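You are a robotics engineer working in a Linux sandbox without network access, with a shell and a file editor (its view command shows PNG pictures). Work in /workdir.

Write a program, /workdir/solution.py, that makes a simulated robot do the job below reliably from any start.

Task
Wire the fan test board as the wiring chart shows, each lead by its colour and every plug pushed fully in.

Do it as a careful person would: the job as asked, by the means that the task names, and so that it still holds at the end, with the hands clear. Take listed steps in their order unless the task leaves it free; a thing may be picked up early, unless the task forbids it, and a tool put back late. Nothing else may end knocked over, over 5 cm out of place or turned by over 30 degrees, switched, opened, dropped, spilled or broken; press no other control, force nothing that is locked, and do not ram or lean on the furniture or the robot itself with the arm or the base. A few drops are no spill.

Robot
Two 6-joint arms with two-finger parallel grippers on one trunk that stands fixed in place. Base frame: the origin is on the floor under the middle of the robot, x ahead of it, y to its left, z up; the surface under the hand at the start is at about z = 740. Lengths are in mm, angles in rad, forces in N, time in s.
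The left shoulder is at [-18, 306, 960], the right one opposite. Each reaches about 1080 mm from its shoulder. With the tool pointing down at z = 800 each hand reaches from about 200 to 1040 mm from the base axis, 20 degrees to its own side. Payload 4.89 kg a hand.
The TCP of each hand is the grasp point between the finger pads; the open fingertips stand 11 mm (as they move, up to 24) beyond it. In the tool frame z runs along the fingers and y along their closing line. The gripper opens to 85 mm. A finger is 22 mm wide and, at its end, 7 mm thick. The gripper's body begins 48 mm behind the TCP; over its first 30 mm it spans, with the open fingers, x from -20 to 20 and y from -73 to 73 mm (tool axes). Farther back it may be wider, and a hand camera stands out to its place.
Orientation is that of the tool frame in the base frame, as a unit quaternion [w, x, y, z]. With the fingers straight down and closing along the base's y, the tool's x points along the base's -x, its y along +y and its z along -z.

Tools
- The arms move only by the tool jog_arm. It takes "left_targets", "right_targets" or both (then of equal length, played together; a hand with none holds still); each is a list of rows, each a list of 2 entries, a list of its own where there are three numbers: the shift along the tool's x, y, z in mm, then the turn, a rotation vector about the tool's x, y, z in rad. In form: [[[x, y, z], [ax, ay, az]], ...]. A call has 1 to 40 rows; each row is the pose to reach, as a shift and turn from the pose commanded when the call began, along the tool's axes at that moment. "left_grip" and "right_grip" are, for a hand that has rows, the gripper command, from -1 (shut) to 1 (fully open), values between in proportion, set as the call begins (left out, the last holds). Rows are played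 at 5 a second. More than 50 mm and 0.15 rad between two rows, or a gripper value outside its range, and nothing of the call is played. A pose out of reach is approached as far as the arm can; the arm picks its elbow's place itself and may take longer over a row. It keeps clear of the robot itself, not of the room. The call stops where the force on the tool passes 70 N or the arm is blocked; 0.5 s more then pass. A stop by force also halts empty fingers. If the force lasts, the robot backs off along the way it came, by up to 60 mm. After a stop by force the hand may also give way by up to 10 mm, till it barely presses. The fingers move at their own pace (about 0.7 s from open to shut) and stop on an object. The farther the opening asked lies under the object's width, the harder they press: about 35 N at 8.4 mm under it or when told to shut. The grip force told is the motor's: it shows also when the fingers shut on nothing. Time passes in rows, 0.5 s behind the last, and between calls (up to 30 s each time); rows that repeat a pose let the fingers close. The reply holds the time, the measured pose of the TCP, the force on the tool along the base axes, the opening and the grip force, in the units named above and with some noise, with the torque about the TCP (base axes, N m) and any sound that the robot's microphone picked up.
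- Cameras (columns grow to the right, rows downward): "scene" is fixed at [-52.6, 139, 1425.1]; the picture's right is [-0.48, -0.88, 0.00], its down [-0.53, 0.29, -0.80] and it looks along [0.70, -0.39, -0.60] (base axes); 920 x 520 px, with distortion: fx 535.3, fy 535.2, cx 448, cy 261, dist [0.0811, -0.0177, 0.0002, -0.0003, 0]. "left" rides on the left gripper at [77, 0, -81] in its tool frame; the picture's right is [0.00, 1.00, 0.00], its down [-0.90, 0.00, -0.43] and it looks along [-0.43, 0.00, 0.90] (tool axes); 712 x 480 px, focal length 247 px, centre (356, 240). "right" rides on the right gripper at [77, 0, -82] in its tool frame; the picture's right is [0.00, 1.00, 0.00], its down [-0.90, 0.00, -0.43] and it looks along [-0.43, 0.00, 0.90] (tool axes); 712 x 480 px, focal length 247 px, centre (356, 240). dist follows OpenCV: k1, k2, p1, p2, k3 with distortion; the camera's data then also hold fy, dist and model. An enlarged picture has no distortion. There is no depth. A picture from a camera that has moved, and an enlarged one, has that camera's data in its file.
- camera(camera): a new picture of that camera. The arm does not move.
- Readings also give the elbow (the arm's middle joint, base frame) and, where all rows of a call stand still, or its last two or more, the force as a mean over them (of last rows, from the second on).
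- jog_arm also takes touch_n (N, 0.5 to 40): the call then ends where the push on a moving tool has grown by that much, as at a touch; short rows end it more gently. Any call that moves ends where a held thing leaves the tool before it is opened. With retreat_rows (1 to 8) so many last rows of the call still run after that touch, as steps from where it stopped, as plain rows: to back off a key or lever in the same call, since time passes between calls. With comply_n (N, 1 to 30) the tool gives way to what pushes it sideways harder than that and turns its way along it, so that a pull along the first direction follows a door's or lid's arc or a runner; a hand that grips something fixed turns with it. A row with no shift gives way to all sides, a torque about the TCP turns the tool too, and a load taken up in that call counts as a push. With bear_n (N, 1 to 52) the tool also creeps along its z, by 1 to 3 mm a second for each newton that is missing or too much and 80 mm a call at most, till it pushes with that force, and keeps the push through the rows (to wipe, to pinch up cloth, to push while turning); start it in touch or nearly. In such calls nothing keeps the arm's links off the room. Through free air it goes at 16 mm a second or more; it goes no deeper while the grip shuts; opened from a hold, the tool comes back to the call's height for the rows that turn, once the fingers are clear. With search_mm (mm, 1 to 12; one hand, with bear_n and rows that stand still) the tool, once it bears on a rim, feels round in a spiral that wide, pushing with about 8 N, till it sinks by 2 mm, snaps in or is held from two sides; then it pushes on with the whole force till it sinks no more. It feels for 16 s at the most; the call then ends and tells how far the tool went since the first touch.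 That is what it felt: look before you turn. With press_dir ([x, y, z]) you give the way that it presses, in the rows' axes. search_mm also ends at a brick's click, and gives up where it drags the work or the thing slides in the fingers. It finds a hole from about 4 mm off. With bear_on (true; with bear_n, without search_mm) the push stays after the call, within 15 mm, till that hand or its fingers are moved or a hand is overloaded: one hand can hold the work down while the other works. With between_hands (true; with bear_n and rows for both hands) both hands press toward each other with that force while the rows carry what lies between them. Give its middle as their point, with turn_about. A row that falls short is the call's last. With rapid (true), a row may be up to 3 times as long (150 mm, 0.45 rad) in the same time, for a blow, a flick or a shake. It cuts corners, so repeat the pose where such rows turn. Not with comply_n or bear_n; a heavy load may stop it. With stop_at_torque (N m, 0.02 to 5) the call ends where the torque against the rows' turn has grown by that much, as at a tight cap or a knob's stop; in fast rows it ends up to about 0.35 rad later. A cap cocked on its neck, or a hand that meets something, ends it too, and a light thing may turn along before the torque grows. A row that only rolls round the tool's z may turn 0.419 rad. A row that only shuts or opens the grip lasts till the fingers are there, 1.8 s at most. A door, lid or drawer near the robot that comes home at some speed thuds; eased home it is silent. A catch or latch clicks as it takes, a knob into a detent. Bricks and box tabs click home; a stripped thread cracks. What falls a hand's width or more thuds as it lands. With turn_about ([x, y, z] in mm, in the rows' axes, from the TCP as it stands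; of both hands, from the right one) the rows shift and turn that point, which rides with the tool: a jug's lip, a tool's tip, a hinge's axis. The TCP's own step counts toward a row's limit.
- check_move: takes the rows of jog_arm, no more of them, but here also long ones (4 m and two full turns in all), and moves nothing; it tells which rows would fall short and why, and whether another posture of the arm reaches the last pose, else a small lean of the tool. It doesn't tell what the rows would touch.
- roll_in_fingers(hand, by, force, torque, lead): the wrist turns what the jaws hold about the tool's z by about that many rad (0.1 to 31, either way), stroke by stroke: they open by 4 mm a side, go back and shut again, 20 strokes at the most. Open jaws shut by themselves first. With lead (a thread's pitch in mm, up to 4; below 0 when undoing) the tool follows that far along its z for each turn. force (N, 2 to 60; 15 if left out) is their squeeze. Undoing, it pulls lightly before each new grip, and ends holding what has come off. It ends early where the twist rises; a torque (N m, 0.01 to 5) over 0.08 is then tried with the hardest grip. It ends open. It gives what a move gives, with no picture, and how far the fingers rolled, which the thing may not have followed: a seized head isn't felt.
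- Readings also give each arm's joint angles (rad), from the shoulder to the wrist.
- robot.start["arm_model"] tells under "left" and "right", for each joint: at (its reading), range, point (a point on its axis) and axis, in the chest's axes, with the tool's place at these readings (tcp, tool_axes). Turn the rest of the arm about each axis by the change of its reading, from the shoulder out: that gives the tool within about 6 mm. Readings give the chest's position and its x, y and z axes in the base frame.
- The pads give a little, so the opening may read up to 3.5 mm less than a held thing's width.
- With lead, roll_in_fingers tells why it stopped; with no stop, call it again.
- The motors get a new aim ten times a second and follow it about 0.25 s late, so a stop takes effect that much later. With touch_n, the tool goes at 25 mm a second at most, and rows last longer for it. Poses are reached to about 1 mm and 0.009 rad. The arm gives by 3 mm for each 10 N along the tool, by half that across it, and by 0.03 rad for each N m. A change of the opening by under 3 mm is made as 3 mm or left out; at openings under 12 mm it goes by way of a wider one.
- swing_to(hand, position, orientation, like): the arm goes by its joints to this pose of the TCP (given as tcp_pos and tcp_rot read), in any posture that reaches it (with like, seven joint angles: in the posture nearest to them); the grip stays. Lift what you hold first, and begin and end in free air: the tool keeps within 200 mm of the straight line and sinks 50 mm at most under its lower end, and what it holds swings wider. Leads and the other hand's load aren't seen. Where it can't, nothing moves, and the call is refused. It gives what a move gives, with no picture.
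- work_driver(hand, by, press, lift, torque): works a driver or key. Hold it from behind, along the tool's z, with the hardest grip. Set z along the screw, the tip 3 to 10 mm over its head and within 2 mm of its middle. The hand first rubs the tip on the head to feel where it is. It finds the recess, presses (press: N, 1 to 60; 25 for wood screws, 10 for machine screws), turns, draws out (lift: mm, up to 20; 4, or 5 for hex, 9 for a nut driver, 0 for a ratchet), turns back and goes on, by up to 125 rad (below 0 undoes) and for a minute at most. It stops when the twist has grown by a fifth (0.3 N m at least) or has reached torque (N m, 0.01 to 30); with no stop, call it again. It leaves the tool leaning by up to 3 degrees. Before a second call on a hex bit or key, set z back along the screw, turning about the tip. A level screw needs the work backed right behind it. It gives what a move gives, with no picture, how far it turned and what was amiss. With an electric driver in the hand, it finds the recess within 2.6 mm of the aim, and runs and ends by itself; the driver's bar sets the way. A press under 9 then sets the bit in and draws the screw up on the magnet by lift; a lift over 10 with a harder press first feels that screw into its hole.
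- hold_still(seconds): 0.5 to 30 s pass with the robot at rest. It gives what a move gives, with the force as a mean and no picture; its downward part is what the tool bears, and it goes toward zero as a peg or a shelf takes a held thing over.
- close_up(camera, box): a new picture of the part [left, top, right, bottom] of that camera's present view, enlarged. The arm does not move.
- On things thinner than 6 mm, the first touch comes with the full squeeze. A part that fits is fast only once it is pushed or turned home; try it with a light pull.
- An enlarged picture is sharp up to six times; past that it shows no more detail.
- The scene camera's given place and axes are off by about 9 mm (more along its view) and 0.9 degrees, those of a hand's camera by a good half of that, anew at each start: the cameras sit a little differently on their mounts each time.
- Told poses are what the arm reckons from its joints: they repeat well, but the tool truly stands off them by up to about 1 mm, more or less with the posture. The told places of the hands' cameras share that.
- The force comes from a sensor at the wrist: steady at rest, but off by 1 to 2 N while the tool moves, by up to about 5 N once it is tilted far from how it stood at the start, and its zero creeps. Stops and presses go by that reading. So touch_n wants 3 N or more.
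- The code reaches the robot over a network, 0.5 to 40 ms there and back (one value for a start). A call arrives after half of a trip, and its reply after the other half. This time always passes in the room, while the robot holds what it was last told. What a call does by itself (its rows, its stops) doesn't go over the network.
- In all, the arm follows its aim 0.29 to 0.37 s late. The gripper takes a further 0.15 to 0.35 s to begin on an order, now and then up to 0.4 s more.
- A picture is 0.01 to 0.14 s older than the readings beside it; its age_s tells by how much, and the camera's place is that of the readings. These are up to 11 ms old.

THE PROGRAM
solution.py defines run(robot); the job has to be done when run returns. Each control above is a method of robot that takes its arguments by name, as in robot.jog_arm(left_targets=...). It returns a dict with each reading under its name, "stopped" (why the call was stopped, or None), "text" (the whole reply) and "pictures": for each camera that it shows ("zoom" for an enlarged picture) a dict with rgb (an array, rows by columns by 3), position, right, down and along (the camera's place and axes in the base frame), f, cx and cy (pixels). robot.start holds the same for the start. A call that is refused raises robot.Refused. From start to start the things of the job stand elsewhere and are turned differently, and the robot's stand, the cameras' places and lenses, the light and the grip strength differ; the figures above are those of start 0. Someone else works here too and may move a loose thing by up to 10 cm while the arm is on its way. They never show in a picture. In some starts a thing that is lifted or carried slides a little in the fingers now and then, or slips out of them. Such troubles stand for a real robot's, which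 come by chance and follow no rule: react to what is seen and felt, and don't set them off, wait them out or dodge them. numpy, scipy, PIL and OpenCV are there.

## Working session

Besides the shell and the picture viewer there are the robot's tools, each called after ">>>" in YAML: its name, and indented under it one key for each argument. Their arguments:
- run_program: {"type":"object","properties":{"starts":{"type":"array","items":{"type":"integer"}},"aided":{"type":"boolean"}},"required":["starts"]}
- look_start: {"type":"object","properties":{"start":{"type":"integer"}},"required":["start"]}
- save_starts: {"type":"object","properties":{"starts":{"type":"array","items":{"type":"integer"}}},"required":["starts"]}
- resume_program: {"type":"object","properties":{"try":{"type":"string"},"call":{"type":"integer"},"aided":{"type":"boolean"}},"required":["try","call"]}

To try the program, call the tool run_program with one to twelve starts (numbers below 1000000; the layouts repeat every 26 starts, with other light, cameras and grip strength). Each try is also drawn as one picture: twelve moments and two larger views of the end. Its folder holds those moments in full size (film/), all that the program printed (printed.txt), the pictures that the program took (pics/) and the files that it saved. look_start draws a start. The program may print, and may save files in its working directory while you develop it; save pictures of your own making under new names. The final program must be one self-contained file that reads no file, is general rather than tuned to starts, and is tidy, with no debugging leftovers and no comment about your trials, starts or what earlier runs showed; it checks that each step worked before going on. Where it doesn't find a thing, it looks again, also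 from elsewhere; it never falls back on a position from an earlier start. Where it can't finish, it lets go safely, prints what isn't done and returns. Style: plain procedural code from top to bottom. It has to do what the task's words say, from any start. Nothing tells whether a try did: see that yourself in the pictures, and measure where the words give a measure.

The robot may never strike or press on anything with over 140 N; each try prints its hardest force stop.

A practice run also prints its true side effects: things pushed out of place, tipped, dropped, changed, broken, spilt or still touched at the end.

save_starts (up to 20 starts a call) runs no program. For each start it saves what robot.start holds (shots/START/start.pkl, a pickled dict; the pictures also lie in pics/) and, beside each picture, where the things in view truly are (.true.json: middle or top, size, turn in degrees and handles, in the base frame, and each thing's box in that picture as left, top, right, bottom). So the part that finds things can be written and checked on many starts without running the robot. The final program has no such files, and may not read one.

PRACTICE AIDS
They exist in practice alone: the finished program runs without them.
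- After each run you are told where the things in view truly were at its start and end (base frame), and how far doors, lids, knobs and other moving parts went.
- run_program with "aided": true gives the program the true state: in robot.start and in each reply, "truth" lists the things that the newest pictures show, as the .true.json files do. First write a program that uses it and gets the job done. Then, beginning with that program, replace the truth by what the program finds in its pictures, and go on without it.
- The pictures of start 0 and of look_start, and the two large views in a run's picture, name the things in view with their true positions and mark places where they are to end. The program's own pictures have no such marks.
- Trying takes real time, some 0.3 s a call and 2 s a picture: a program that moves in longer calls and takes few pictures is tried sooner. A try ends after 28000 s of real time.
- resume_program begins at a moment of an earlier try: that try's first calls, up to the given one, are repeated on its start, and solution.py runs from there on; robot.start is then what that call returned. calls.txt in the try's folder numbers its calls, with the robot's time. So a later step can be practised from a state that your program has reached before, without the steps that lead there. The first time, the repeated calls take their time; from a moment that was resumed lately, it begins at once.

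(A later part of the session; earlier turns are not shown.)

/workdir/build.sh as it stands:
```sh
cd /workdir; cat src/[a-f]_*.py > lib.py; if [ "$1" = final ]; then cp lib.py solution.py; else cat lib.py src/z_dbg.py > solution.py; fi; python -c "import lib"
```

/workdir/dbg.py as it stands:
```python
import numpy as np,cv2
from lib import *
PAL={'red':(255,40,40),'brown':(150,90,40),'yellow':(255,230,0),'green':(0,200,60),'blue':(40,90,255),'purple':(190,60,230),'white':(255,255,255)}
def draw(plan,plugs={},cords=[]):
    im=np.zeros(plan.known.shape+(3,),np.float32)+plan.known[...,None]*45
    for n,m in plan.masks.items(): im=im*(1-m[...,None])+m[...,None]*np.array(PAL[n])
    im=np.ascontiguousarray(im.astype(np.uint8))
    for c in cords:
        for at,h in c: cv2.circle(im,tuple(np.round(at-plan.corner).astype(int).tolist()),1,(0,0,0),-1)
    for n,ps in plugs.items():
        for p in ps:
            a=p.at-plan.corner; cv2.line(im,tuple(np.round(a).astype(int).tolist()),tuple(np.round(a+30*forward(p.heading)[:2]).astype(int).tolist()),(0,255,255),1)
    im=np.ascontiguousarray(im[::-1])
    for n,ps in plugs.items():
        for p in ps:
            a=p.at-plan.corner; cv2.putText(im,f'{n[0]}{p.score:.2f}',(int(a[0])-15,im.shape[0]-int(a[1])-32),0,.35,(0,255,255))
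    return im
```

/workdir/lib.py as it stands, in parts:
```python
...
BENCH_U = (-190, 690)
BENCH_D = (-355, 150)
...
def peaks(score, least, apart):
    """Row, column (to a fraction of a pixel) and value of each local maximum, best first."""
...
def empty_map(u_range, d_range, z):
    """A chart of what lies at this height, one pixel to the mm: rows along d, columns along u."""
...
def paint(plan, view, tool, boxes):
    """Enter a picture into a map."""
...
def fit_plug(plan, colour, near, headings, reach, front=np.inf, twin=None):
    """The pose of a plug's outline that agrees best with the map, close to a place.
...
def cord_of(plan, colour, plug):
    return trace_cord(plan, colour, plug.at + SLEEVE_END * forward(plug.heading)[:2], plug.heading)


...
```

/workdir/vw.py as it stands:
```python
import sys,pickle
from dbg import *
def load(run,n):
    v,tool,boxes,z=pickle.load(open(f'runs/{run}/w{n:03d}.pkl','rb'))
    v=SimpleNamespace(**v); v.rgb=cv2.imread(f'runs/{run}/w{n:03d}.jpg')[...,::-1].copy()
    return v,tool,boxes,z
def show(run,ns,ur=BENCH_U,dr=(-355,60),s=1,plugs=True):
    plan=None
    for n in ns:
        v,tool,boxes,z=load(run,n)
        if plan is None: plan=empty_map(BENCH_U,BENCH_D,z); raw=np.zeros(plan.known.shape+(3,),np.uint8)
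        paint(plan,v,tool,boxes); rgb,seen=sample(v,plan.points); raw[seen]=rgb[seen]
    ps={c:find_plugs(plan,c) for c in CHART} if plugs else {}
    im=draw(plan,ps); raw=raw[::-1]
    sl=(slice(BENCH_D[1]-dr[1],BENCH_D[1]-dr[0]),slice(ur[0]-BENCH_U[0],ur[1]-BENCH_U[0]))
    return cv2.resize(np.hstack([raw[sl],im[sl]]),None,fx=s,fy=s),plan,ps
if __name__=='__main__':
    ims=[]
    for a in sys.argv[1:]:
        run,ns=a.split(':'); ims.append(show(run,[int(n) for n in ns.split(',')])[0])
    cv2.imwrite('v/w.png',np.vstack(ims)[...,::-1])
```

View /workdir/v/w.png

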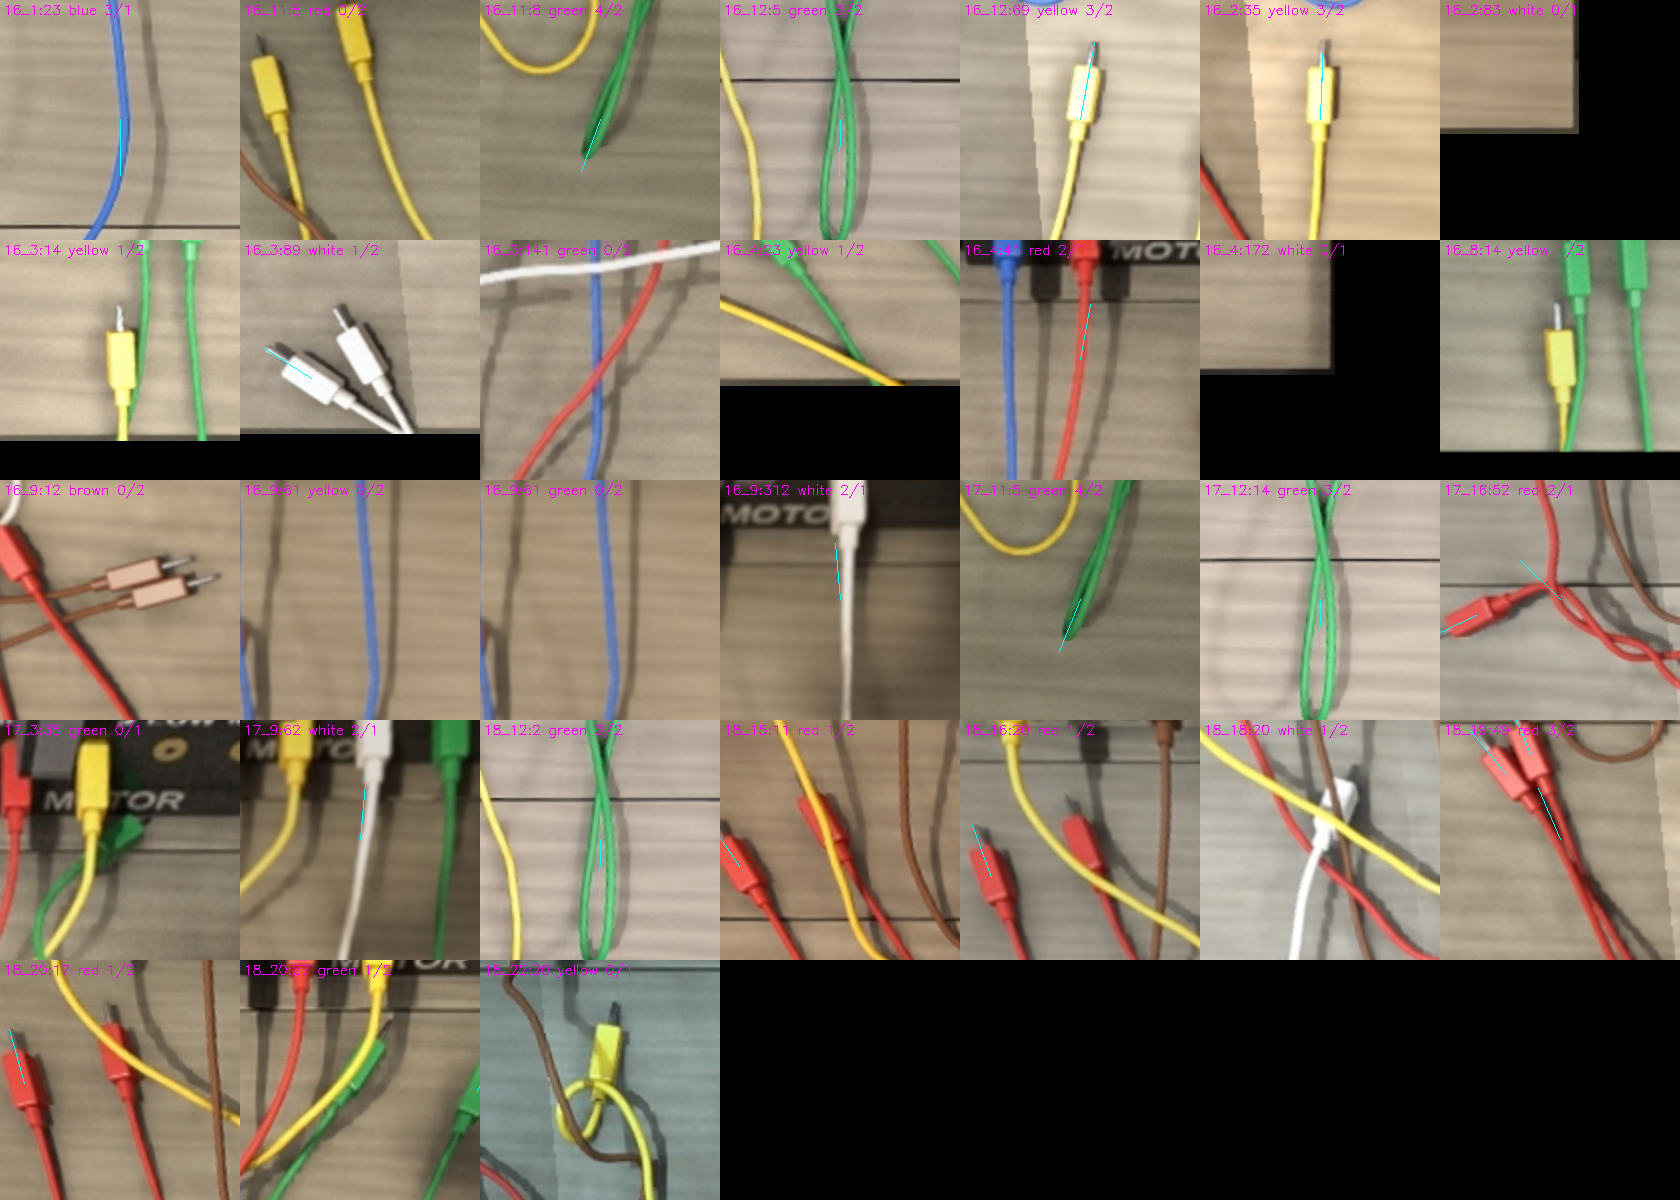

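```bash
cd /workdir && cat > t9.py <<'E'
from vw import *
import lib
for run,n,col in (('018_start16',20,'red'),('018_start20',17,'red'),('016_start12',69,'yellow'),('016_start2',35,'yellow'),('016_start9',12,'brown'),('018_start18',20,'white'),('018_start22',20,'yellow')):
    plan=empty_map(BENCH_U,BENCH_D,6)
    for k in (n-1,n):
        v,tool,boxes,z=load(run,k); paint(plan,v,tool,boxes)
    out=[]
    for i,j,val in peaks(cv2.GaussianBlur(plan.masks[col],(0,0),5.5),0.3,13)[:5]:
        r=fit_plug(plan,col,plan.corner+[j,i],np.radians(np.arange(0,360,10)),9)
        if r: out.append('pk%.2f (%d %d h%d s%.2f c%d)'%(val,*r.at,np.degrees(r.heading),r.score,len(cord_of(plan,col,r))))
    print(run,col,out)
E
python t9.py
```

```text
018_start16 red ['pk0.87 (-3 -76 h20 s0.93 c75)', 'pk0.78 (43 -62 h20 s0.61 c75)', 'pk0.41 (100 -193 h20 s0.46 c56)', 'pk0.37 (58 -95 h20 s0.39 c75)', 'pk0.37 (32 -176 h-160 s0.34 c20)']
018_start20 red ['pk0.89 (-10 -84 h20 s0.87 c75)', 'pk0.66 (37 -82 h20 s0.52 c75)', 'pk0.40 (4 -143 h-170 s0.33 c11)', 'pk0.36 (64 -163 h-160 s0.35 c16)', 'pk0.36 (16 -211 h20 s0.30 c58)']
016_start12 yellow ['pk0.75 (306 -285 h-9 s0.87 c9)', 'pk0.58 (238 -268 h-9 s0.66 c13)', 'pk0.53 (240 -257 h-9 s0.75 c15)', 'pk0.38 (221 -336 h160 s0.49 c15)', 'pk0.38 (230 -301 h-9 s0.49 c6)']
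016_start2 yellow ['pk0.82 (289 -248 h0 s0.88 c16)', 'pk0.57 (211 -264 h0 s0.63 c13)', 'pk0.50 (212 -253 h0 s0.69 c15)', 'pk0.41 (290 -304 h-180 s0.55 c9)', 'pk0.41 (212 -300 h-9 s0.54 c6)']
016_start9 brown ['pk0.46 (97 -267 h-69 s0.38 c75)', 'pk0.44 (88 -259 h-80 s0.35 c75)', 'pk0.37 (-76 -301 h140 s0.23 c39)', 'pk0.34 (113 -263 h-69 s0.45 c75)', 'pk0.32 (-9 -269 h-90 s0.39 c59)']
018_start18 white ['pk0.67 (-54 -133 h20 s0.89 c75)', 'pk0.41 (94 -115 h-19 s0.47 c75)', 'pk0.39 (100 -97 h-19 s0.55 c75)']
018_start22 yellow ['pk0.83 (192 -68 h170 s0.68 c0)', 'pk0.43 (212 -112 h-160 s0.56 c10)', 'pk0.42 (309 -55 h150 s0.51 c4)', 'pk0.42 (319 -34 h-29 s0.55 c63)', 'pk0.38 (173 -90 h-160 s0.36 c0)']
```

```bash
cd /workdir && rm -rf old/src_019 && cp -r src old/src_019 && sh build.sh && df -h /workdir | tail -1
```

```text
/dev/vda        252G  4.9G   77G   6% /
```

>>> run_program:
  starts: [22,23,24,25,26,27,28,31,32,33,34,36]

```text
start 22: the program ran to its end; ended at 677 s after 343 calls; force stops 0; side effects: none; picture: runs/019_start22/film.png
truly, at the start (base frame, mm): brown test lead middle [850.0, -100.0, 744.0]; brown test plug middle [804.0, -213.0, 746.0], turned 146.0 degrees; brown test plug middle [765.0, -186.0, 746.0], turned 148.0 degrees; blue test lead middle [470.0, -124.0, 743.0]; blue test plug middle [493.0, -242.0, 746.0], turned 180.0 degrees; blue test plug middle [445.0, -242.0, 746.0], turned 180.0 degrees; white test lead middle [992.0, -46.0, 743.0]; white test plug middle [1011.0, -165.0, 746.0], turned 178.0 degrees; white test plug middle [963.0, -163.0, 746.0], turned 178.0 degrees; yellow test lead middle [730.0, -167.0, 743.0]; yellow test plug middle [781.0, -279.0, 746.0], turned 169.0 degrees; yellow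 test plug middle [734.0, -270.0, 746.0], turned 169.0 degrees; red test lead middle [893.0, -77.0, 743.0]; red test plug middle [905.0, -198.0, 746.0], turned 173.0 degrees; red test plug middle [856.0, -193.0, 746.0], turned 175.0 degrees; green test lead middle [580.0, -83.0, 743.0]
truly, at the end (base frame, mm): brown test lead middle [790.0, -223.0, 776.0]; brown test plug middle [832.0, -313.0, 792.0], turned -180.0 degrees; brown test plug middle [776.0, -313.0, 792.0], turned 180.0 degrees; blue test lead middle [717.0, -197.0, 771.0]; blue test plug middle [742.0, -313.0, 792.0], turned -180.0 degrees; blue test plug middle [686.0, -312.0, 792.0], turned 180.0 degrees; white test lead middle [759.0, -250.0, 786.0]; white test plug middle [934.0, -313.0, 792.0], turned -179.0 degrees; white test plug middle [585.0, -313.0, 792.0], turned 179.0 degrees; yellow test lead middle [768.0, -250.0, 783.0]; yellow test plug middle [900.0, -312.0, 792.0], turned 143.0 degrees; yellow test plug middle [618.0, -313.0, 792.0], turned 179.0 degrees; red test lead middle [755.0, -211.0, 765.0]; red test plug middle [866.0, -313.0, 792.0], turned -180.0 degrees; red test plug middle [652.0, -313.0, 792.0], turned 180.0 degrees; green test lead middle [487.0, -200.0, 771.0]
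All 14 plugs are seated.

start 23: the program ran to its end; ended at 872 s after 419 calls; force stops 0; side effects: none; picture: runs/019_start23/film.png
truly, at the start (base frame, mm): brown test lead middle [738.0, -83.0, 744.0]; brown test plug middle [819.0, -178.0, 746.0], turned -148.0 degrees; brown test plug middle [779.0, -192.0, 746.0], turned -146.0 degrees; blue test lead middle [470.0, -103.0, 743.0]; blue test plug middle [517.0, -215.0, 746.0], turned -169.0 degrees; blue test plug middle [470.0, -224.0, 746.0], turned -169.0 degrees; white test lead middle [945.0, -91.0, 743.0]; white test plug middle [986.0, -204.0, 746.0], turned -172.0 degrees; white test plug middle [939.0, -211.0, 746.0], turned -172.0 degrees; yellow test lead middle [698.0, -108.0, 757.0]; yellow test plug middle [719.0, -227.0, 746.0], turned 153.0 degrees; yellow test plug middle [676.0, -221.0, 746.0], turned 167.0 degrees; red test lead middle [826.0, -129.0, 743.0]; red test plug middle [881.0, -242.0, 746.0], turned -163.0 degrees; red test plug middle [830.0, -245.0, 746.0], turned -162.0 degrees; green test lead middle [624.0, -125.0, 743.0]
truly, at the end (base frame, mm): brown test lead middle [784.0, -210.0, 769.0]; brown test plug middle [832.0, -313.0, 792.0], turned -180.0 degrees; brown test plug middle [776.0, -313.0, 792.0], turned -180.0 degrees; blue test lead middle [663.0, -229.0, 770.0]; blue test plug middle [742.0, -313.0, 792.0], turned -179.0 degrees; blue test plug middle [686.0, -313.0, 792.0], turned 179.0 degrees; white test lead middle [760.0, -255.0, 790.0]; white test plug middle [934.0, -313.0, 792.0], turned -180.0 degrees; white test plug middle [585.0, -313.0, 792.0], turned 179.0 degrees; yellow test lead middle [757.0, -226.0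, 770.0]; yellow test plug middle [900.0, -312.0, 792.0], turned -179.0 degrees; yellow test plug middle [618.0, -313.0, 792.0], turned 179.0 degrees; red test lead middle [777.0, -217.0, 764.0]; red test plug middle [866.0, -313.0, 792.0], turned -180.0 degrees; red test plug middle [652.0, -313.0, 792.0], turned 180.0 degrees; green test lead middle [519.0, -210.0, 766.0]
All 14 plugs are seated.

start 24: the program ran to its end; ended at 2219 s after 1501 calls; force stops 0; side effects: none; picture: runs/019_start24/film.png
truly, at the start (base frame, mm): brown test lead middle [751.0, -1.0, 744.0]; brown test plug middle [781.0, -118.0, 746.0], turned -176.0 degrees; brown test plug middle [733.0, -122.0, 746.0], turned -179.0 degrees; blue test lead middle [492.0, -17.0, 743.0]; blue test plug middle [520.0, -135.0, 746.0], turned -178.0 degrees; blue test plug middle [472.0, -136.0, 746.0], turned -178.0 degrees; white test lead middle [936.0, -27.0, 743.0]; white test plug middle [1012.0, -121.0, 746.0], turned -152.0 degrees; white test plug middle [970.0, -143.0, 746.0], turned -152.0 degrees; yellow test lead middle [741.0, -58.0, 745.0]; yellow test plug middle [757.0, -188.0, 746.0], turned -178.0 degrees; yellow test plug middle [720.0, -161.0, 746.0], turned -174.0 degrees; red test lead middle [812.0, -54.0, 743.0]; red test plug middle [885.0, -149.0, 746.0], turned -153.0 degrees; red test plug middle [843.0, -171.0, 746.0], turned -154.0 degrees; green test lead middle [656.0, -99.0, 743.0]
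truly, at the end (base frame, mm): brown test lead middle [782.0, -155.0, 764.0]; brown test plug middle [832.0, -263.0, 792.0], turned -180.0 degrees; brown test plug middle [776.0, -263.0, 792.0], turned -180.0 degrees; blue test lead middle [717.0, -149.0, 764.0]; blue test plug middle [742.0, -263.0, 792.0], turned 180.0 degrees; blue test plug middle [686.0, -263.0, 792.0], turned 180.0 degrees; white test lead middle [581.0, -142.0, 757.0]; white test plug middle [584.0, -263.0, 792.0], turned -180.0 degrees; white test plug middle [548.0, -249.0, 746.0], turned 178.0 degrees; yellow test lead middle [758.0, -188.0, 782.0]; yellow test plug middle [900.0, -263.0, 792.0], turned -178.0 degrees; yellow test plug middle [618.0, -263.0, 792.0], turned 179.0 degrees; red test lead middle [736.0, -167.0, 773.0]; red test plug middle [866.0, -263.0, 792.0], turned -179.0 degrees; red test plug middle [652.0, -263.0, 792.0], turned 176.0 degrees; green test lead middle [487.0, -150.0, 771.0]
Not done: no plug white in SWITCH 1.

start 25: the program ran to its end; ended at 733 s after 373 calls; force stops 0; side effects: none; picture: runs/019_start25/film.png
truly, at the start (base frame, mm): brown test lead middle [762.0, -14.0, 743.0]; brown test plug middle [775.0, -135.0, 746.0], turned 180.0 degrees; brown test plug middle [736.0, -129.0, 746.0], turned 171.0 degrees; blue test lead middle [408.0, -51.0, 743.0]; blue test plug middle [490.0, -140.0, 746.0], turned -149.0 degrees; blue test plug middle [449.0, -165.0, 746.0], turned -149.0 degrees; white test lead middle [1040.0, -164.0, 743.0]; white test plug middle [1033.0, -285.0, 746.0], turned 165.0 degrees; white test plug middle [987.0, -272.0, 746.0], turned 165.0 degrees; yellow test lead middle [715.0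, -94.0, 743.0]; yellow test plug middle [723.0, -216.0, 746.0], turned 147.0 degrees; yellow test plug middle [683.0, -190.0, 746.0], turned 147.0 degrees; red test lead middle [861.0, -103.0, 743.0]; red test plug middle [949.0, -186.0, 746.0], turned -145.0 degrees; red test plug middle [910.0, -214.0, 746.0], turned -145.0 degrees; green test lead middle [589.0, -76.0, 743.0]
truly, at the end (base frame, mm): brown test lead middle [800.0, -149.0, 766.0]; brown test plug middle [832.0, -264.0, 792.0], turned -180.0 degrees; brown test plug middle [776.0, -264.0, 792.0], turned -180.0 degrees; blue test lead middle [717.0, -148.0, 768.0]; blue test plug middle [742.0, -263.0, 792.0], turned 180.0 degrees; blue test plug middle [686.0, -263.0, 792.0], turned 180.0 degrees; white test lead middle [759.0, -205.0, 789.0]; white test plug middle [933.0, -264.0, 792.0], turned -178.0 degrees; white test plug middle [584.0, -263.0, 792.0], turned -180.0 degrees; yellow test lead middle [751.0, -183.0, 773.0]; yellow test plug middle [900.0, -264.0, 792.0], turned -180.0 degrees; yellow test plug middle [618.0, -263.0, 792.0], turned 180.0 degrees; red test lead middle [716.0, -190.0, 801.0]; red test plug middle [865.0, -262.0, 792.0], turned -179.0 degrees; red test plug middle [652.0, -263.0, 792.0], turned -179.0 degrees; green test lead middle [486.0, -149.0, 771.0]
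All 14 plugs are seated.

start 26: the program ran to its end; ended at 906 s after 468 calls; force stops 0; side effects: none; picture: runs/019_start26/film.png
truly, at the start (base frame, mm): brown test lead middle [706.0, -64.0, 744.0]; brown test plug middle [679.0, -181.0, 746.0], turned 155.0 degrees; brown test plug middle [620.0, -154.0, 746.0], turned 144.0 degrees; blue test lead middle [437.0, -94.0, 743.0]; blue test plug middle [471.0, -210.0, 746.0], turned -175.0 degrees; blue test plug middle [423.0, -215.0, 746.0], turned -175.0 degrees; white test lead middle [894.0, -167.0, 743.0]; white test plug middle [938.0, -279.0, 746.0], turned -170.0 degrees; white test plug middle [891.0, -287.0, 746.0], turned -170.0 degrees; yellow test lead middle [687.0, -136.0, 744.0]; yellow test plug middle [686.0, -258.0, 746.0], turned 170.0 degrees; yellow test plug middle [635.0, -244.0, 746.0], turned 165.0 degrees; red test lead middle [754.0, -175.0, 743.0]; red test plug middle [800.0, -276.0, 746.0], turned -151.0 degrees; red test plug middle [758.0, -299.0, 746.0], turned -152.0 degrees; green test lead middle [619.0, -180.0, 743.0]
truly, at the end (base frame, mm): brown test lead middle [757.0, -253.0, 761.0]; brown test plug middle [782.0, -363.0, 792.0], turned 180.0 degrees; brown test plug middle [726.0, -364.0, 792.0], turned 180.0 degrees; blue test lead middle [652.0, -250.0, 764.0]; blue test plug middle [692.0, -364.0, 792.0], turned -180.0 degrees; blue test plug middle [636.0, -364.0, 792.0], turned -180.0 degrees; white test lead middle [709.0, -306.0, 791.0]; white test plug middle [883.0, -363.0, 792.0], turned -178.0 degrees; white test plug middle [534.0, -363.0, 792.0], turned 180.0 degrees; yellow test lead middle [703.0, -288.0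, 766.0]; yellow test plug middle [850.0, -363.0, 792.0], turned -180.0 degrees; yellow test plug middle [568.0, -363.0, 792.0], turned -180.0 degrees; red test lead middle [713.0, -273.0, 784.0]; red test plug middle [816.0, -364.0, 792.0], turned 0.0 degrees; red test plug middle [602.0, -363.0, 792.0], turned 179.0 degrees; green test lead middle [437.0, -250.0, 771.0]
All 14 plugs are seated.

start 27: the program ran to its end; ended at 632 s after 325 calls; force stops 0; side effects: none; picture: runs/019_start27/film.png
truly, at the start (base frame, mm): brown test lead middle [689.0, 360.0, 743.0]; brown test plug middle [789.0, 291.0, 746.0], turned -136.0 degrees; brown test plug middle [754.0, 258.0, 746.0], turned -136.0 degrees; blue test lead middle [498.0, 166.0, 744.0]; blue test plug middle [580.0, 76.0, 746.0], turned -145.0 degrees; blue test plug middle [539.0, 54.0, 746.0], turned -150.0 degrees; white test lead middle [902.0, 411.0, 743.0]; white test plug middle [1023.0, 414.0, 746.0], turned -100.0 degrees; white test plug middle [1014.0, 367.0, 746.0], turned -100.0 degrees; yellow test lead middle [548.0, 323.0, 743.0]; yellow test plug middle [656.0, 268.0, 746.0], turned -128.0 degrees; yellow test plug middle [626.0, 231.0, 746.0], turned -128.0 degrees; red test lead middle [763.0, 495.0, 743.0]; red test plug middle [800.0, 379.0, 746.0], turned -174.0 degrees; red test plug middle [752.0, 374.0, 746.0], turned -174.0 degrees; green test lead middle [548.0, 187.0, 743.0]
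truly, at the end (base frame, mm): brown test lead middle [749.0, 326.0, 765.0]; brown test plug middle [844.0, 262.0, 792.0], turned -135.0 degrees; brown test plug middle [805.0, 221.0, 792.0], turned -135.0 degrees; blue test lead middle [675.0, 253.0, 768.0]; blue test plug middle [782.0, 197.0, 792.0], turned -135.0 degrees; blue test plug middle [742.0, 158.0, 792.0], turned -135.0 degrees; white test lead middle [754.0, 250.0, 790.0]; white test plug middle [917.0, 333.0, 792.0], turned -135.0 degrees; white test plug middle [670.0, 85.0, 792.0], turned -136.0 degrees; yellow test lead middle [730.0, 272.0, 773.0]; yellow test plug middle [893.0, 309.0, 792.0], turned -134.0 degrees; yellow test plug middle [693.0, 110.0, 792.0], turned -136.0 degrees; red test lead middle [719.0, 282.0, 770.0]; red test plug middle [869.0, 285.0, 792.0], turned -134.0 degrees; red test plug middle [718.0, 133.0, 792.0], turned -135.0 degrees; green test lead middle [529.0, 103.0, 767.0]
All 14 plugs are seated.

start 28: the program ran to its end; ended at 639 s after 341 calls; force stops 0; side effects: none; picture: runs/019_start28/film.png
truly, at the start (base frame, mm): brown test lead middle [741.0, -42.0, 743.0]; brown test plug middle [785.0, -154.0, 746.0], turned -170.0 degrees; brown test plug middle [738.0, -163.0, 746.0], turned -170.0 degrees; blue test lead middle [443.0, -53.0, 743.0]; blue test plug middle [512.0, -153.0, 746.0], turned -157.0 degrees; blue test plug middle [468.0, -172.0, 746.0], turned -157.0 degrees; white test lead middle [998.0, -109.0, 743.0]; white test plug middle [1019.0, -228.0, 746.0], turned 179.0 degrees; white test plug middle [971.0, -227.0, 746.0], turned 179.0 degrees; yellow test lead middle [672.0, -84.0, 743.0]; yellow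 test plug middle [692.0, -203.0, 746.0], turned 178.0 degrees; yellow test plug middle [644.0, -201.0, 746.0], turned 178.0 degrees; red test lead middle [830.0, 6.0, 743.0]; red test plug middle [906.0, -87.0, 746.0], turned -152.0 degrees; red test plug middle [864.0, -110.0, 746.0], turned -152.0 degrees; green test lead middle [586.0, -41.0, 743.0]
truly, at the end (base frame, mm): brown test lead middle [792.0, -150.0, 765.0]; brown test plug middle [832.0, -263.0, 792.0], turned -180.0 degrees; brown test plug middle [776.0, -263.0, 792.0], turned -180.0 degrees; blue test lead middle [714.0, -147.0, 767.0]; blue test plug middle [742.0, -262.0, 792.0], turned -180.0 degrees; blue test plug middle [686.0, -263.0, 792.0], turned 180.0 degrees; white test lead middle [759.0, -203.0, 787.0]; white test plug middle [934.0, -263.0, 792.0], turned -179.0 degrees; white test plug middle [585.0, -263.0, 792.0], turned 179.0 degrees; yellow test lead middle [761.0, -174.0, 773.0]; yellow test plug middle [900.0, -263.0, 792.0], turned -180.0 degrees; yellow test plug middle [618.0, -263.0, 792.0], turned 179.0 degrees; red test lead middle [759.0, -158.0, 777.0]; red test plug middle [866.0, -263.0, 792.0], turned -180.0 degrees; red test plug middle [652.0, -263.0, 792.0], turned 179.0 degrees; green test lead middle [488.0, -150.0, 767.0]
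All 14 plugs are seated.

start 31: the program ran to its end; ended at 1260 s after 623 calls; force stops 0; side effects: none; picture: runs/019_start31/film.png
truly, at the start (base frame, mm): brown test lead middle [737.0, -138.0, 743.0]; brown test plug middle [817.0, -229.0, 746.0], turned -150.0 degrees; brown test plug middle [775.0, -252.0, 746.0], turned -150.0 degrees; blue test lead middle [435.0, -135.0, 745.0]; blue test plug middle [491.0, -237.0, 746.0], turned -158.0 degrees; blue test plug middle [446.0, -255.0, 746.0], turned -158.0 degrees; white test lead middle [1027.0, -120.0, 743.0]; white test plug middle [1019.0, -241.0, 746.0], turned 165.0 degrees; white test plug middle [973.0, -228.0, 746.0], turned 165.0 degrees; yellow test lead middle [606.0, -96.0, 744.0]; yellow test plug middle [692.0, -186.0, 746.0], turned -149.0 degrees; yellow test plug middle [651.0, -203.0, 746.0], turned -145.0 degrees; red test lead middle [843.0, -146.0, 743.0]; red test plug middle [914.0, -245.0, 746.0], turned -156.0 degrees; red test plug middle [870.0, -264.0, 746.0], turned -156.0 degrees; green test lead middle [529.0, -96.0, 744.0]
truly, at the end (base frame, mm): brown test lead middle [796.0, -199.0, 766.0]; brown test plug middle [832.0, -312.0, 792.0], turned -180.0 degrees; brown test plug middle [776.0, -314.0, 792.0], turned -180.0 degrees; blue test lead middle [741.0, -206.0, 765.0]; blue test plug middle [742.0, -314.0, 792.0], turned 180.0 degrees; blue test plug middle [686.0, -313.0, 792.0], turned 180.0 degrees; white test lead middle [760.0, -256.0, 790.0]; white test plug middle [934.0, -314.0, 792.0], turned -180.0 degrees; white test plug middle [584.0, -313.0, 792.0], turned 179.0 degrees; yellow test lead middle [747.0,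 -226.0, 776.0]; yellow test plug middle [900.0, -313.0, 792.0], turned -179.0 degrees; yellow test plug middle [618.0, -313.0, 792.0], turned 179.0 degrees; red test lead middle [756.0, -211.0, 768.0]; red test plug middle [866.0, -313.0, 792.0], turned -180.0 degrees; red test plug middle [652.0, -313.0, 792.0], turned 180.0 degrees; green test lead middle [488.0, -207.0, 779.0]
All 14 plugs are seated.

start 32: the program ran to its end; ended at 618 s after 329 calls; force stops 0; side effects: none; picture: runs/019_start32/film.png
truly, at the start (base frame, mm): brown test lead middle [665.0, 572.0, 743.0]; brown test plug middle [771.0, 512.0, 746.0], turned -131.0 degrees; brown test plug middle [739.0, 476.0, 746.0], turned -131.0 degrees; blue test lead middle [394.0, 380.0, 743.0]; blue test plug middle [510.0, 346.0, 746.0], turned -118.0 degrees; blue test plug middle [488.0, 303.0, 746.0], turned -118.0 degrees; white test lead middle [931.0, 710.0, 743.0]; white test plug middle [1011.0, 619.0, 746.0], turned -150.0 degrees; white test plug middle [969.0, 595.0, 746.0], turned -150.0 degrees; yellow test lead middle [620.0, 496.0, 743.0]; yellow test plug middle [713.0, 420.0, 746.0], turned -141.0 degrees; yellow test plug middle [676.0, 389.0, 746.0], turned -141.0 degrees; red test lead middle [725.0, 672.0, 743.0]; red test plug middle [826.0, 605.0, 746.0], turned -135.0 degrees; red test plug middle [792.0, 571.0, 746.0], turned -135.0 degrees; green test lead middle [501.0, 466.0, 743.0]
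truly, at the end (base frame, mm): brown test lead middle [743.0, 533.0, 767.0]; brown test plug middle [845.0, 473.0, 792.0], turned -135.0 degrees; brown test plug middle [806.0, 433.0, 792.0], turned -135.0 degrees; blue test lead middle [683.0, 473.0, 767.0]; blue test plug middle [782.0, 409.0, 792.0], turned -135.0 degrees; blue test plug middle [742.0, 370.0, 792.0], turned -135.0 degrees; white test lead middle [753.0, 461.0, 790.0]; white test plug middle [916.0, 545.0, 792.0], turned -133.0 degrees; white test plug middle [670.0, 298.0, 792.0], turned -135.0 degrees; yellow test lead middle [733.0, 482.0, 767.0]; yellow test plug middle [893.0, 521.0, 792.0], turned -135.0 degrees; yellow test plug middle [694.0, 322.0, 792.0], turned -135.0 degrees; red test lead middle [718.0, 495.0, 773.0]; red test plug middle [869.0, 497.0, 792.0], turned -134.0 degrees; red test plug middle [718.0, 346.0, 792.0], turned -135.0 degrees; green test lead middle [521.0, 309.0, 771.0]
All 14 plugs are seated.

start 33: the program ran to its end; ended at 2119 s after 1028 calls; force stops 0; side effects: none; picture: runs/019_start33/film.png
truly, at the start (base frame, mm): brown test lead middle [806.0, -79.0, 743.0]; brown test plug middle [798.0, -199.0, 746.0], turned 165.0 degrees; brown test plug middle [751.0, -186.0, 746.0], turned 165.0 degrees; blue test lead middle [446.0, -20.0, 743.0]; blue test plug middle [497.0, -130.0, 746.0], turned -167.0 degrees; blue test plug middle [450.0, -141.0, 746.0], turned -167.0 degrees; white test lead middle [984.0, -18.0, 744.0]; white test plug middle [1029.0, -135.0, 746.0], turned -168.0 degrees; white test plug middle [988.0, -131.0, 746.0], turned -163.0 degrees; yellow test lead middle [701.0, -78.0, 743.0];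 yellow test plug middle [706.0, -199.0, 746.0], turned 171.0 degrees; yellow test plug middle [658.0, -191.0, 746.0], turned 171.0 degrees; red test lead middle [927.0, -55.0, 744.0]; red test plug middle [927.0, -173.0, 746.0], turned 172.0 degrees; red test plug middle [885.0, -170.0, 746.0], turned 167.0 degrees; green test lead middle [536.0, -95.0, 743.0]
truly, at the end (base frame, mm): brown test lead middle [799.0, -150.0, 763.0]; brown test plug middle [832.0, -264.0, 792.0], turned -180.0 degrees; brown test plug middle [776.0, -263.0, 792.0], turned -180.0 degrees; blue test lead middle [710.0, -149.0, 767.0]; blue test plug middle [742.0, -263.0, 792.0], turned 180.0 degrees; blue test plug middle [686.0, -263.0, 792.0], turned -180.0 degrees; white test lead middle [758.0, -211.0, 791.0]; white test plug middle [584.0, -263.0, 792.0], turned 179.0 degrees; white test plug middle [933.0, -262.0, 792.0], turned 8.0 degrees; yellow test lead middle [763.0, -179.0, 766.0]; yellow test plug middle [900.0, -264.0, 792.0], turned -179.0 degrees; yellow test plug middle [618.0, -262.0, 792.0], turned 179.0 degrees; red test lead middle [744.0, -160.0, 775.0]; red test plug middle [866.0, -264.0, 792.0], turned -180.0 degrees; red test plug middle [652.0, -263.0, 792.0], turned 180.0 degrees; green test lead middle [500.0, -151.0, 767.0]
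All 14 plugs are seated.

start 34: the program ran to its end; ended at 1050 s after 625 calls; force stops 0; side effects: none; picture: runs/019_start34/film.png
truly, at the start (base frame, mm): brown test lead middle [750.0, -88.0, 743.0]; brown test plug middle [795.0, -200.0, 746.0], turned -170.0 degrees; brown test plug middle [747.0, -208.0, 746.0], turned -170.0 degrees; blue test lead middle [491.0, -51.0, 743.0]; blue test plug middle [525.0, -167.0, 746.0], turned -175.0 degrees; blue test plug middle [477.0, -171.0, 746.0], turned -175.0 degrees; white test lead middle [930.0, 49.0, 742.0]; white test plug middle [988.0, -57.0, 746.0], turned -163.0 degrees; white test plug middle [942.0, -71.0, 746.0], turned -163.0 degrees; yellow test lead middle [650.0, -23.0, 744.0]; yellow test plug middle [697.0, -142.0, 746.0], turned -165.0 degrees; yellow test plug middle [649.0, -136.0, 746.0], turned -166.0 degrees; red test lead middle [919.0, -95.0, 743.0]; red test plug middle [943.0, -217.0, 746.0], turned 158.0 degrees; red test plug middle [899.0, -199.0, 746.0], turned 158.0 degrees; green test lead middle [578.0, -2.0, 744.0]
truly, at the end (base frame, mm): brown test lead middle [803.0, -148.0, 766.0]; brown test plug middle [832.0, -263.0, 792.0], turned -180.0 degrees; brown test plug middle [776.0, -263.0, 792.0], turned 180.0 degrees; blue test lead middle [712.0, -148.0, 767.0]; blue test plug middle [742.0, -263.0, 792.0], turned -180.0 degrees; blue test plug middle [686.0, -263.0, 792.0], turned -180.0 degrees; white test lead middle [760.0, -208.0, 791.0]; white test plug middle [933.0, -263.0, 792.0], turned -179.0 degrees; white test plug middle [584.0, -263.0, 792.0], turned 179.0 degrees; yellow test lead middle [739.0, -195.0, 773.0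]; yellow test plug middle [900.0, -263.0, 792.0], turned -179.0 degrees; yellow test plug middle [618.0, -262.0, 792.0], turned -180.0 degrees; red test lead middle [751.0, -161.0, 770.0]; red test plug middle [866.0, -262.0, 792.0], turned -180.0 degrees; red test plug middle [652.0, -263.0, 792.0], turned 180.0 degrees; green test lead middle [487.0, -153.0, 769.0]
All 14 plugs are seated.

start 36: the program ran to its end; ended at 799 s after 416 calls; force stops 0; side effects: none; picture: runs/019_start36/film.png
truly, at the start (base frame, mm): brown test lead middle [775.0, -19.0, 744.0]; brown test plug middle [783.0, -140.0, 746.0], turned 172.0 degrees; brown test plug middle [736.0, -133.0, 746.0], turned 172.0 degrees; blue test lead middle [477.0, -83.0, 743.0]; blue test plug middle [530.0, -192.0, 746.0], turned -166.0 degrees; blue test plug middle [483.0, -204.0, 746.0], turned -166.0 degrees; white test lead middle [1035.0, -126.0, 743.0]; white test plug middle [1076.0, -239.0, 746.0], turned -172.0 degrees; white test plug middle [1028.0, -246.0, 746.0], turned -172.0 degrees; yellow test lead middle [730.0, -92.0, 743.0]; yellow test plug middle [734.0, -213.0, 746.0], turned 171.0 degrees; yellow test plug middle [687.0, -205.0, 746.0], turned 171.0 degrees; red test lead middle [875.0, 6.0, 742.0]; red test plug middle [886.0, -114.0, 746.0], turned 174.0 degrees; red test plug middle [838.0, -109.0, 746.0], turned 174.0 degrees; green test lead middle [620.0, -153.0, 743.0]
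truly, at the end (base frame, mm): brown test lead middle [843.0, -200.0, 765.0]; brown test plug middle [882.0, -313.0, 792.0], turned -180.0 degrees; brown test plug middle [826.0, -313.0, 792.0], turned -180.0 degrees; blue test lead middle [710.0, -227.0, 767.0]; blue test plug middle [792.0, -313.0, 792.0], turned -179.0 degrees; blue test plug middle [736.0, -313.0, 792.0], turned -180.0 degrees; white test lead middle [810.0, -255.0, 790.0]; white test plug middle [984.0, -313.0, 792.0], turned -179.0 degrees; white test plug middle [635.0, -312.0, 792.0], turned 178.0 degrees; yellow test lead middle [810.0, -226.0, 769.0]; yellow test plug middle [950.0, -313.0, 792.0], turned -179.0 degrees; yellow test plug middle [668.0, -313.0, 792.0], turned 179.0 degrees; red test lead middle [821.0, -226.0, 776.0]; red test plug middle [916.0, -313.0, 792.0], turned -180.0 degrees; red test plug middle [702.0, -313.0, 791.0], turned 180.0 degrees; green test lead middle [539.0, -201.0, 769.0]
All 14 plugs are seated.
```

```bash
cd /workdir; python lg.py 019_start24 | grep -E "LAY|ASIDE|STOP|FAILED|MOVED|ROW|unconf|EMPTY|white|SWITCH 1|LOW" | cut -c1-190 | head -70
```

```text
 270.5 mv STOP touch_n: 3.5 at [203.1, -163.5, 29.6] to [203.5, -162.9, 27.1] F [0.5, 0.4, 0.0] op 17.9 TOUCH | ok h 6 5.9/3 8.5/9 11.8/9
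 394.5 LAY red [(49 -127 h27 s0.93), (92 -106 h25 s0.82)] c195 w34 | lay l45 lift to [0.0, -90.0] h45 cost 1.33 | landed [(-18 -80 h43 s0.94), (94 -114 h-81 s0.91)]
 517.1 LAY red [(48 -80 h60 s0.95)] c255 w46 | lay l85 drag to [65.0, -90.0] h25 cost 2.39 | landed [(97 -127 h56 s0.86)]
 596.8 ASIDE | lay l0 aside to [20.0, -90.0] h65 cost 0.67
 608.6 MOVED SWITCH 3 | landed [(20 -91 h66 s0.94)]
 705.5 LAY yellow [(171 -26 h-13 s0.83)] c355 w61 | lay l65 lift to [100.0, -230.0] h96 cost 2.29
 717.5 mv STOP touch_n: 3.5 at [151.5, -112.4, 27.6] to [151.3, -113.1, 23.8] F [-0.9, 1.7, 2.7] op 17.9 TOUCH | landed []
 758.9 ROW w 68 [None]
 758.9 LAY yellow [] c372 w64 | lay l55 drag to [75.0, -227.0] h168 cost 2.27 | landed []
 801.6 ROW w 75 [None]
 801.6 LAY yellow [] c401 w71 | lay l220 drag to [23.0, -136.0] h89 cost 10.47
 814.4 mv STOP touch_n: 3.5 at [198.7, -166.6, 32.3] to [201.5, -166.0, 25.2] F [-0.5, 2.7, 1.6] op 17.9 TOUCH | landed [(64 -203 h145 s0.90)]
 847.0 FAILED SWITCH 2
 876.0 FAILED SWITCH 2
 884.6 LAY yellow [(64 -204 h146 s0.88)] c456 w84 | lay l15 lift to [120.0, -230.0] h96 cost 1.48 | landed [(108 -246 h93 s0.63)]
 939.9 FAILED SWITCH 2
 966.6 FAILED SWITCH 2
 973.8 LAY yellow [(89 -244 h84 s0.77)] c500 w93 | lay l55 drag to [180.0, -239.0] h108 cost 2.29 | landed []
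1024.9 ROW w 102 [None, None]
1024.9 SEAT white n0 c517 w96
1024.9 LAY white [] c517 w96
1028.6 unconfirmed 0 False | landed [(-35 -134 h27 s0.97)]
1050.1 ROW w 110 [None, None]
1050.1 SEAT white n0 c543 w105
1050.1 LAY white [] c543 w105 | lay l187 drag to [-7.0, -102.0] h47 cost 12.65
1062.9 mv STOP touch_n: 3.5 at [-33.3, -141.8, 36.2] to [-36.9, -140.7, 25.2] F [0.1, -0.2, 0.2] op 22.9 TOUCH | landed [(-36 -134 h27 s0.97)]
1089.9 ROW w 118 [None, None]
1089.9 SEAT white n0 c571 w113
1089.9 LAY white [] c571 w113 | lay l187 drag to [-26.0, -110.0] h55 cost 15.99
1104.5 mv STOP touch_n: 3.5 at [-65.9, -174.1, 30.4] to [-70.4, -171.2, 24.3] F [-1.0, -1.4, -1.1] op 22.9 TOUCH | landed []
1130.8 ROW w 126 [None, None]
1130.8 SEAT white n0 c600 w121
1130.8 LAY white [] c600 w121 | lay l25 lift to [60.0, -90.0] h-5 cost 2.52 | landed []
1209.9 ROW w 139 [None, None]
1209.9 SEAT white n0 c631 w129
1209.9 LAY white [] c631 w129 | landed [(31 -95 h28 s0.97), (-83 -159 h62 s0.82)]
1212.2 SEAT white n2 c666 w141
1238.1 ROW w 149 [None, None]
1238.1 SEAT white n0 c673 w144
1238.1 LAY white [] c673 w144 | landed [(31 -95 h27 s0.97), (-84 -158 h60 s0.88)]
1240.5 SEAT white n2 c692 w151
1265.8 ROW w 159 [None, None]
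1265.8 SEAT white n0 c699 w154
1265.8 LAY white [] c699 w154
1272.1 ROW w 162 [None, None, -1.1, -1.6, -0.7, 0.4, 0.1, -0.2, -0.1, None, -0.5, 0.5, 1.2, 0.1] | landed []
1286.8 ROW w 168 [None]
1286.8 LAY yellow [] c727 w164 | lay l230 drag to [73.0, -240.0] h112 cost 13.16
1297.2 mv STOP touch_n: 3.5 at [209.2, -152.9, 27.7] to [208.2, -152.9, 23.8] F [0.5, 1.5, 3.1] op 17.2 TOUCH
1305.7 mv STOP touch_n: 9.0 at [287.2, -141.1, 63.8] to [311.4, -139.7, 31.8] F [-4.7, 3.0, 0.5] op 2.9 TOUCH | landed []
1327.8 ROW w 175 [None]
1327.8 LAY yellow [] c755 w171
1330.0 unconfirmed 0 False | landed []
1344.5 ROW w 182 [None]
1344.5 LAY yellow [] c774 w178
1346.9 unconfirmed 0 False | landed []
1360.4 ROW w 189 [None]
1360.4 LAY yellow [] c793 w185
1362.7 unconfirmed 0 False | landed []
1376.0 ROW w 196 [None]
1376.0 LAY yellow [] c812 w192
1378.5 unconfirmed 0 False | landed []
1392.2 ROW w 203 [None]
1392.2 LAY yellow [] c831 w199
1394.5 unconfirmed 0 False | landed []
1409.3 ROW w 210 [None]
1409.3 LAY yellow [] c850 w206
1411.6 unconfirmed 0 False | landed []
1426.2 ROW w 217 [None]
1426.2 LAY yellow [] c869 w213
1428.7 unconfirmed 0 False | landed []
```

```bash
cd /workdir && python vw.py 019_start24:70,71 019_start24:95,96 019_start24:143,144 && python - <<'E'
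import cv2
im=cv2.imread('/workdir/v/w.png'); cv2.imwrite('/workdir/v/w.png',cv2.resize(im,None,fx=.85,fy=.85,interpolation=cv2.INTER_AREA))
E
```

```text
(no output)
```

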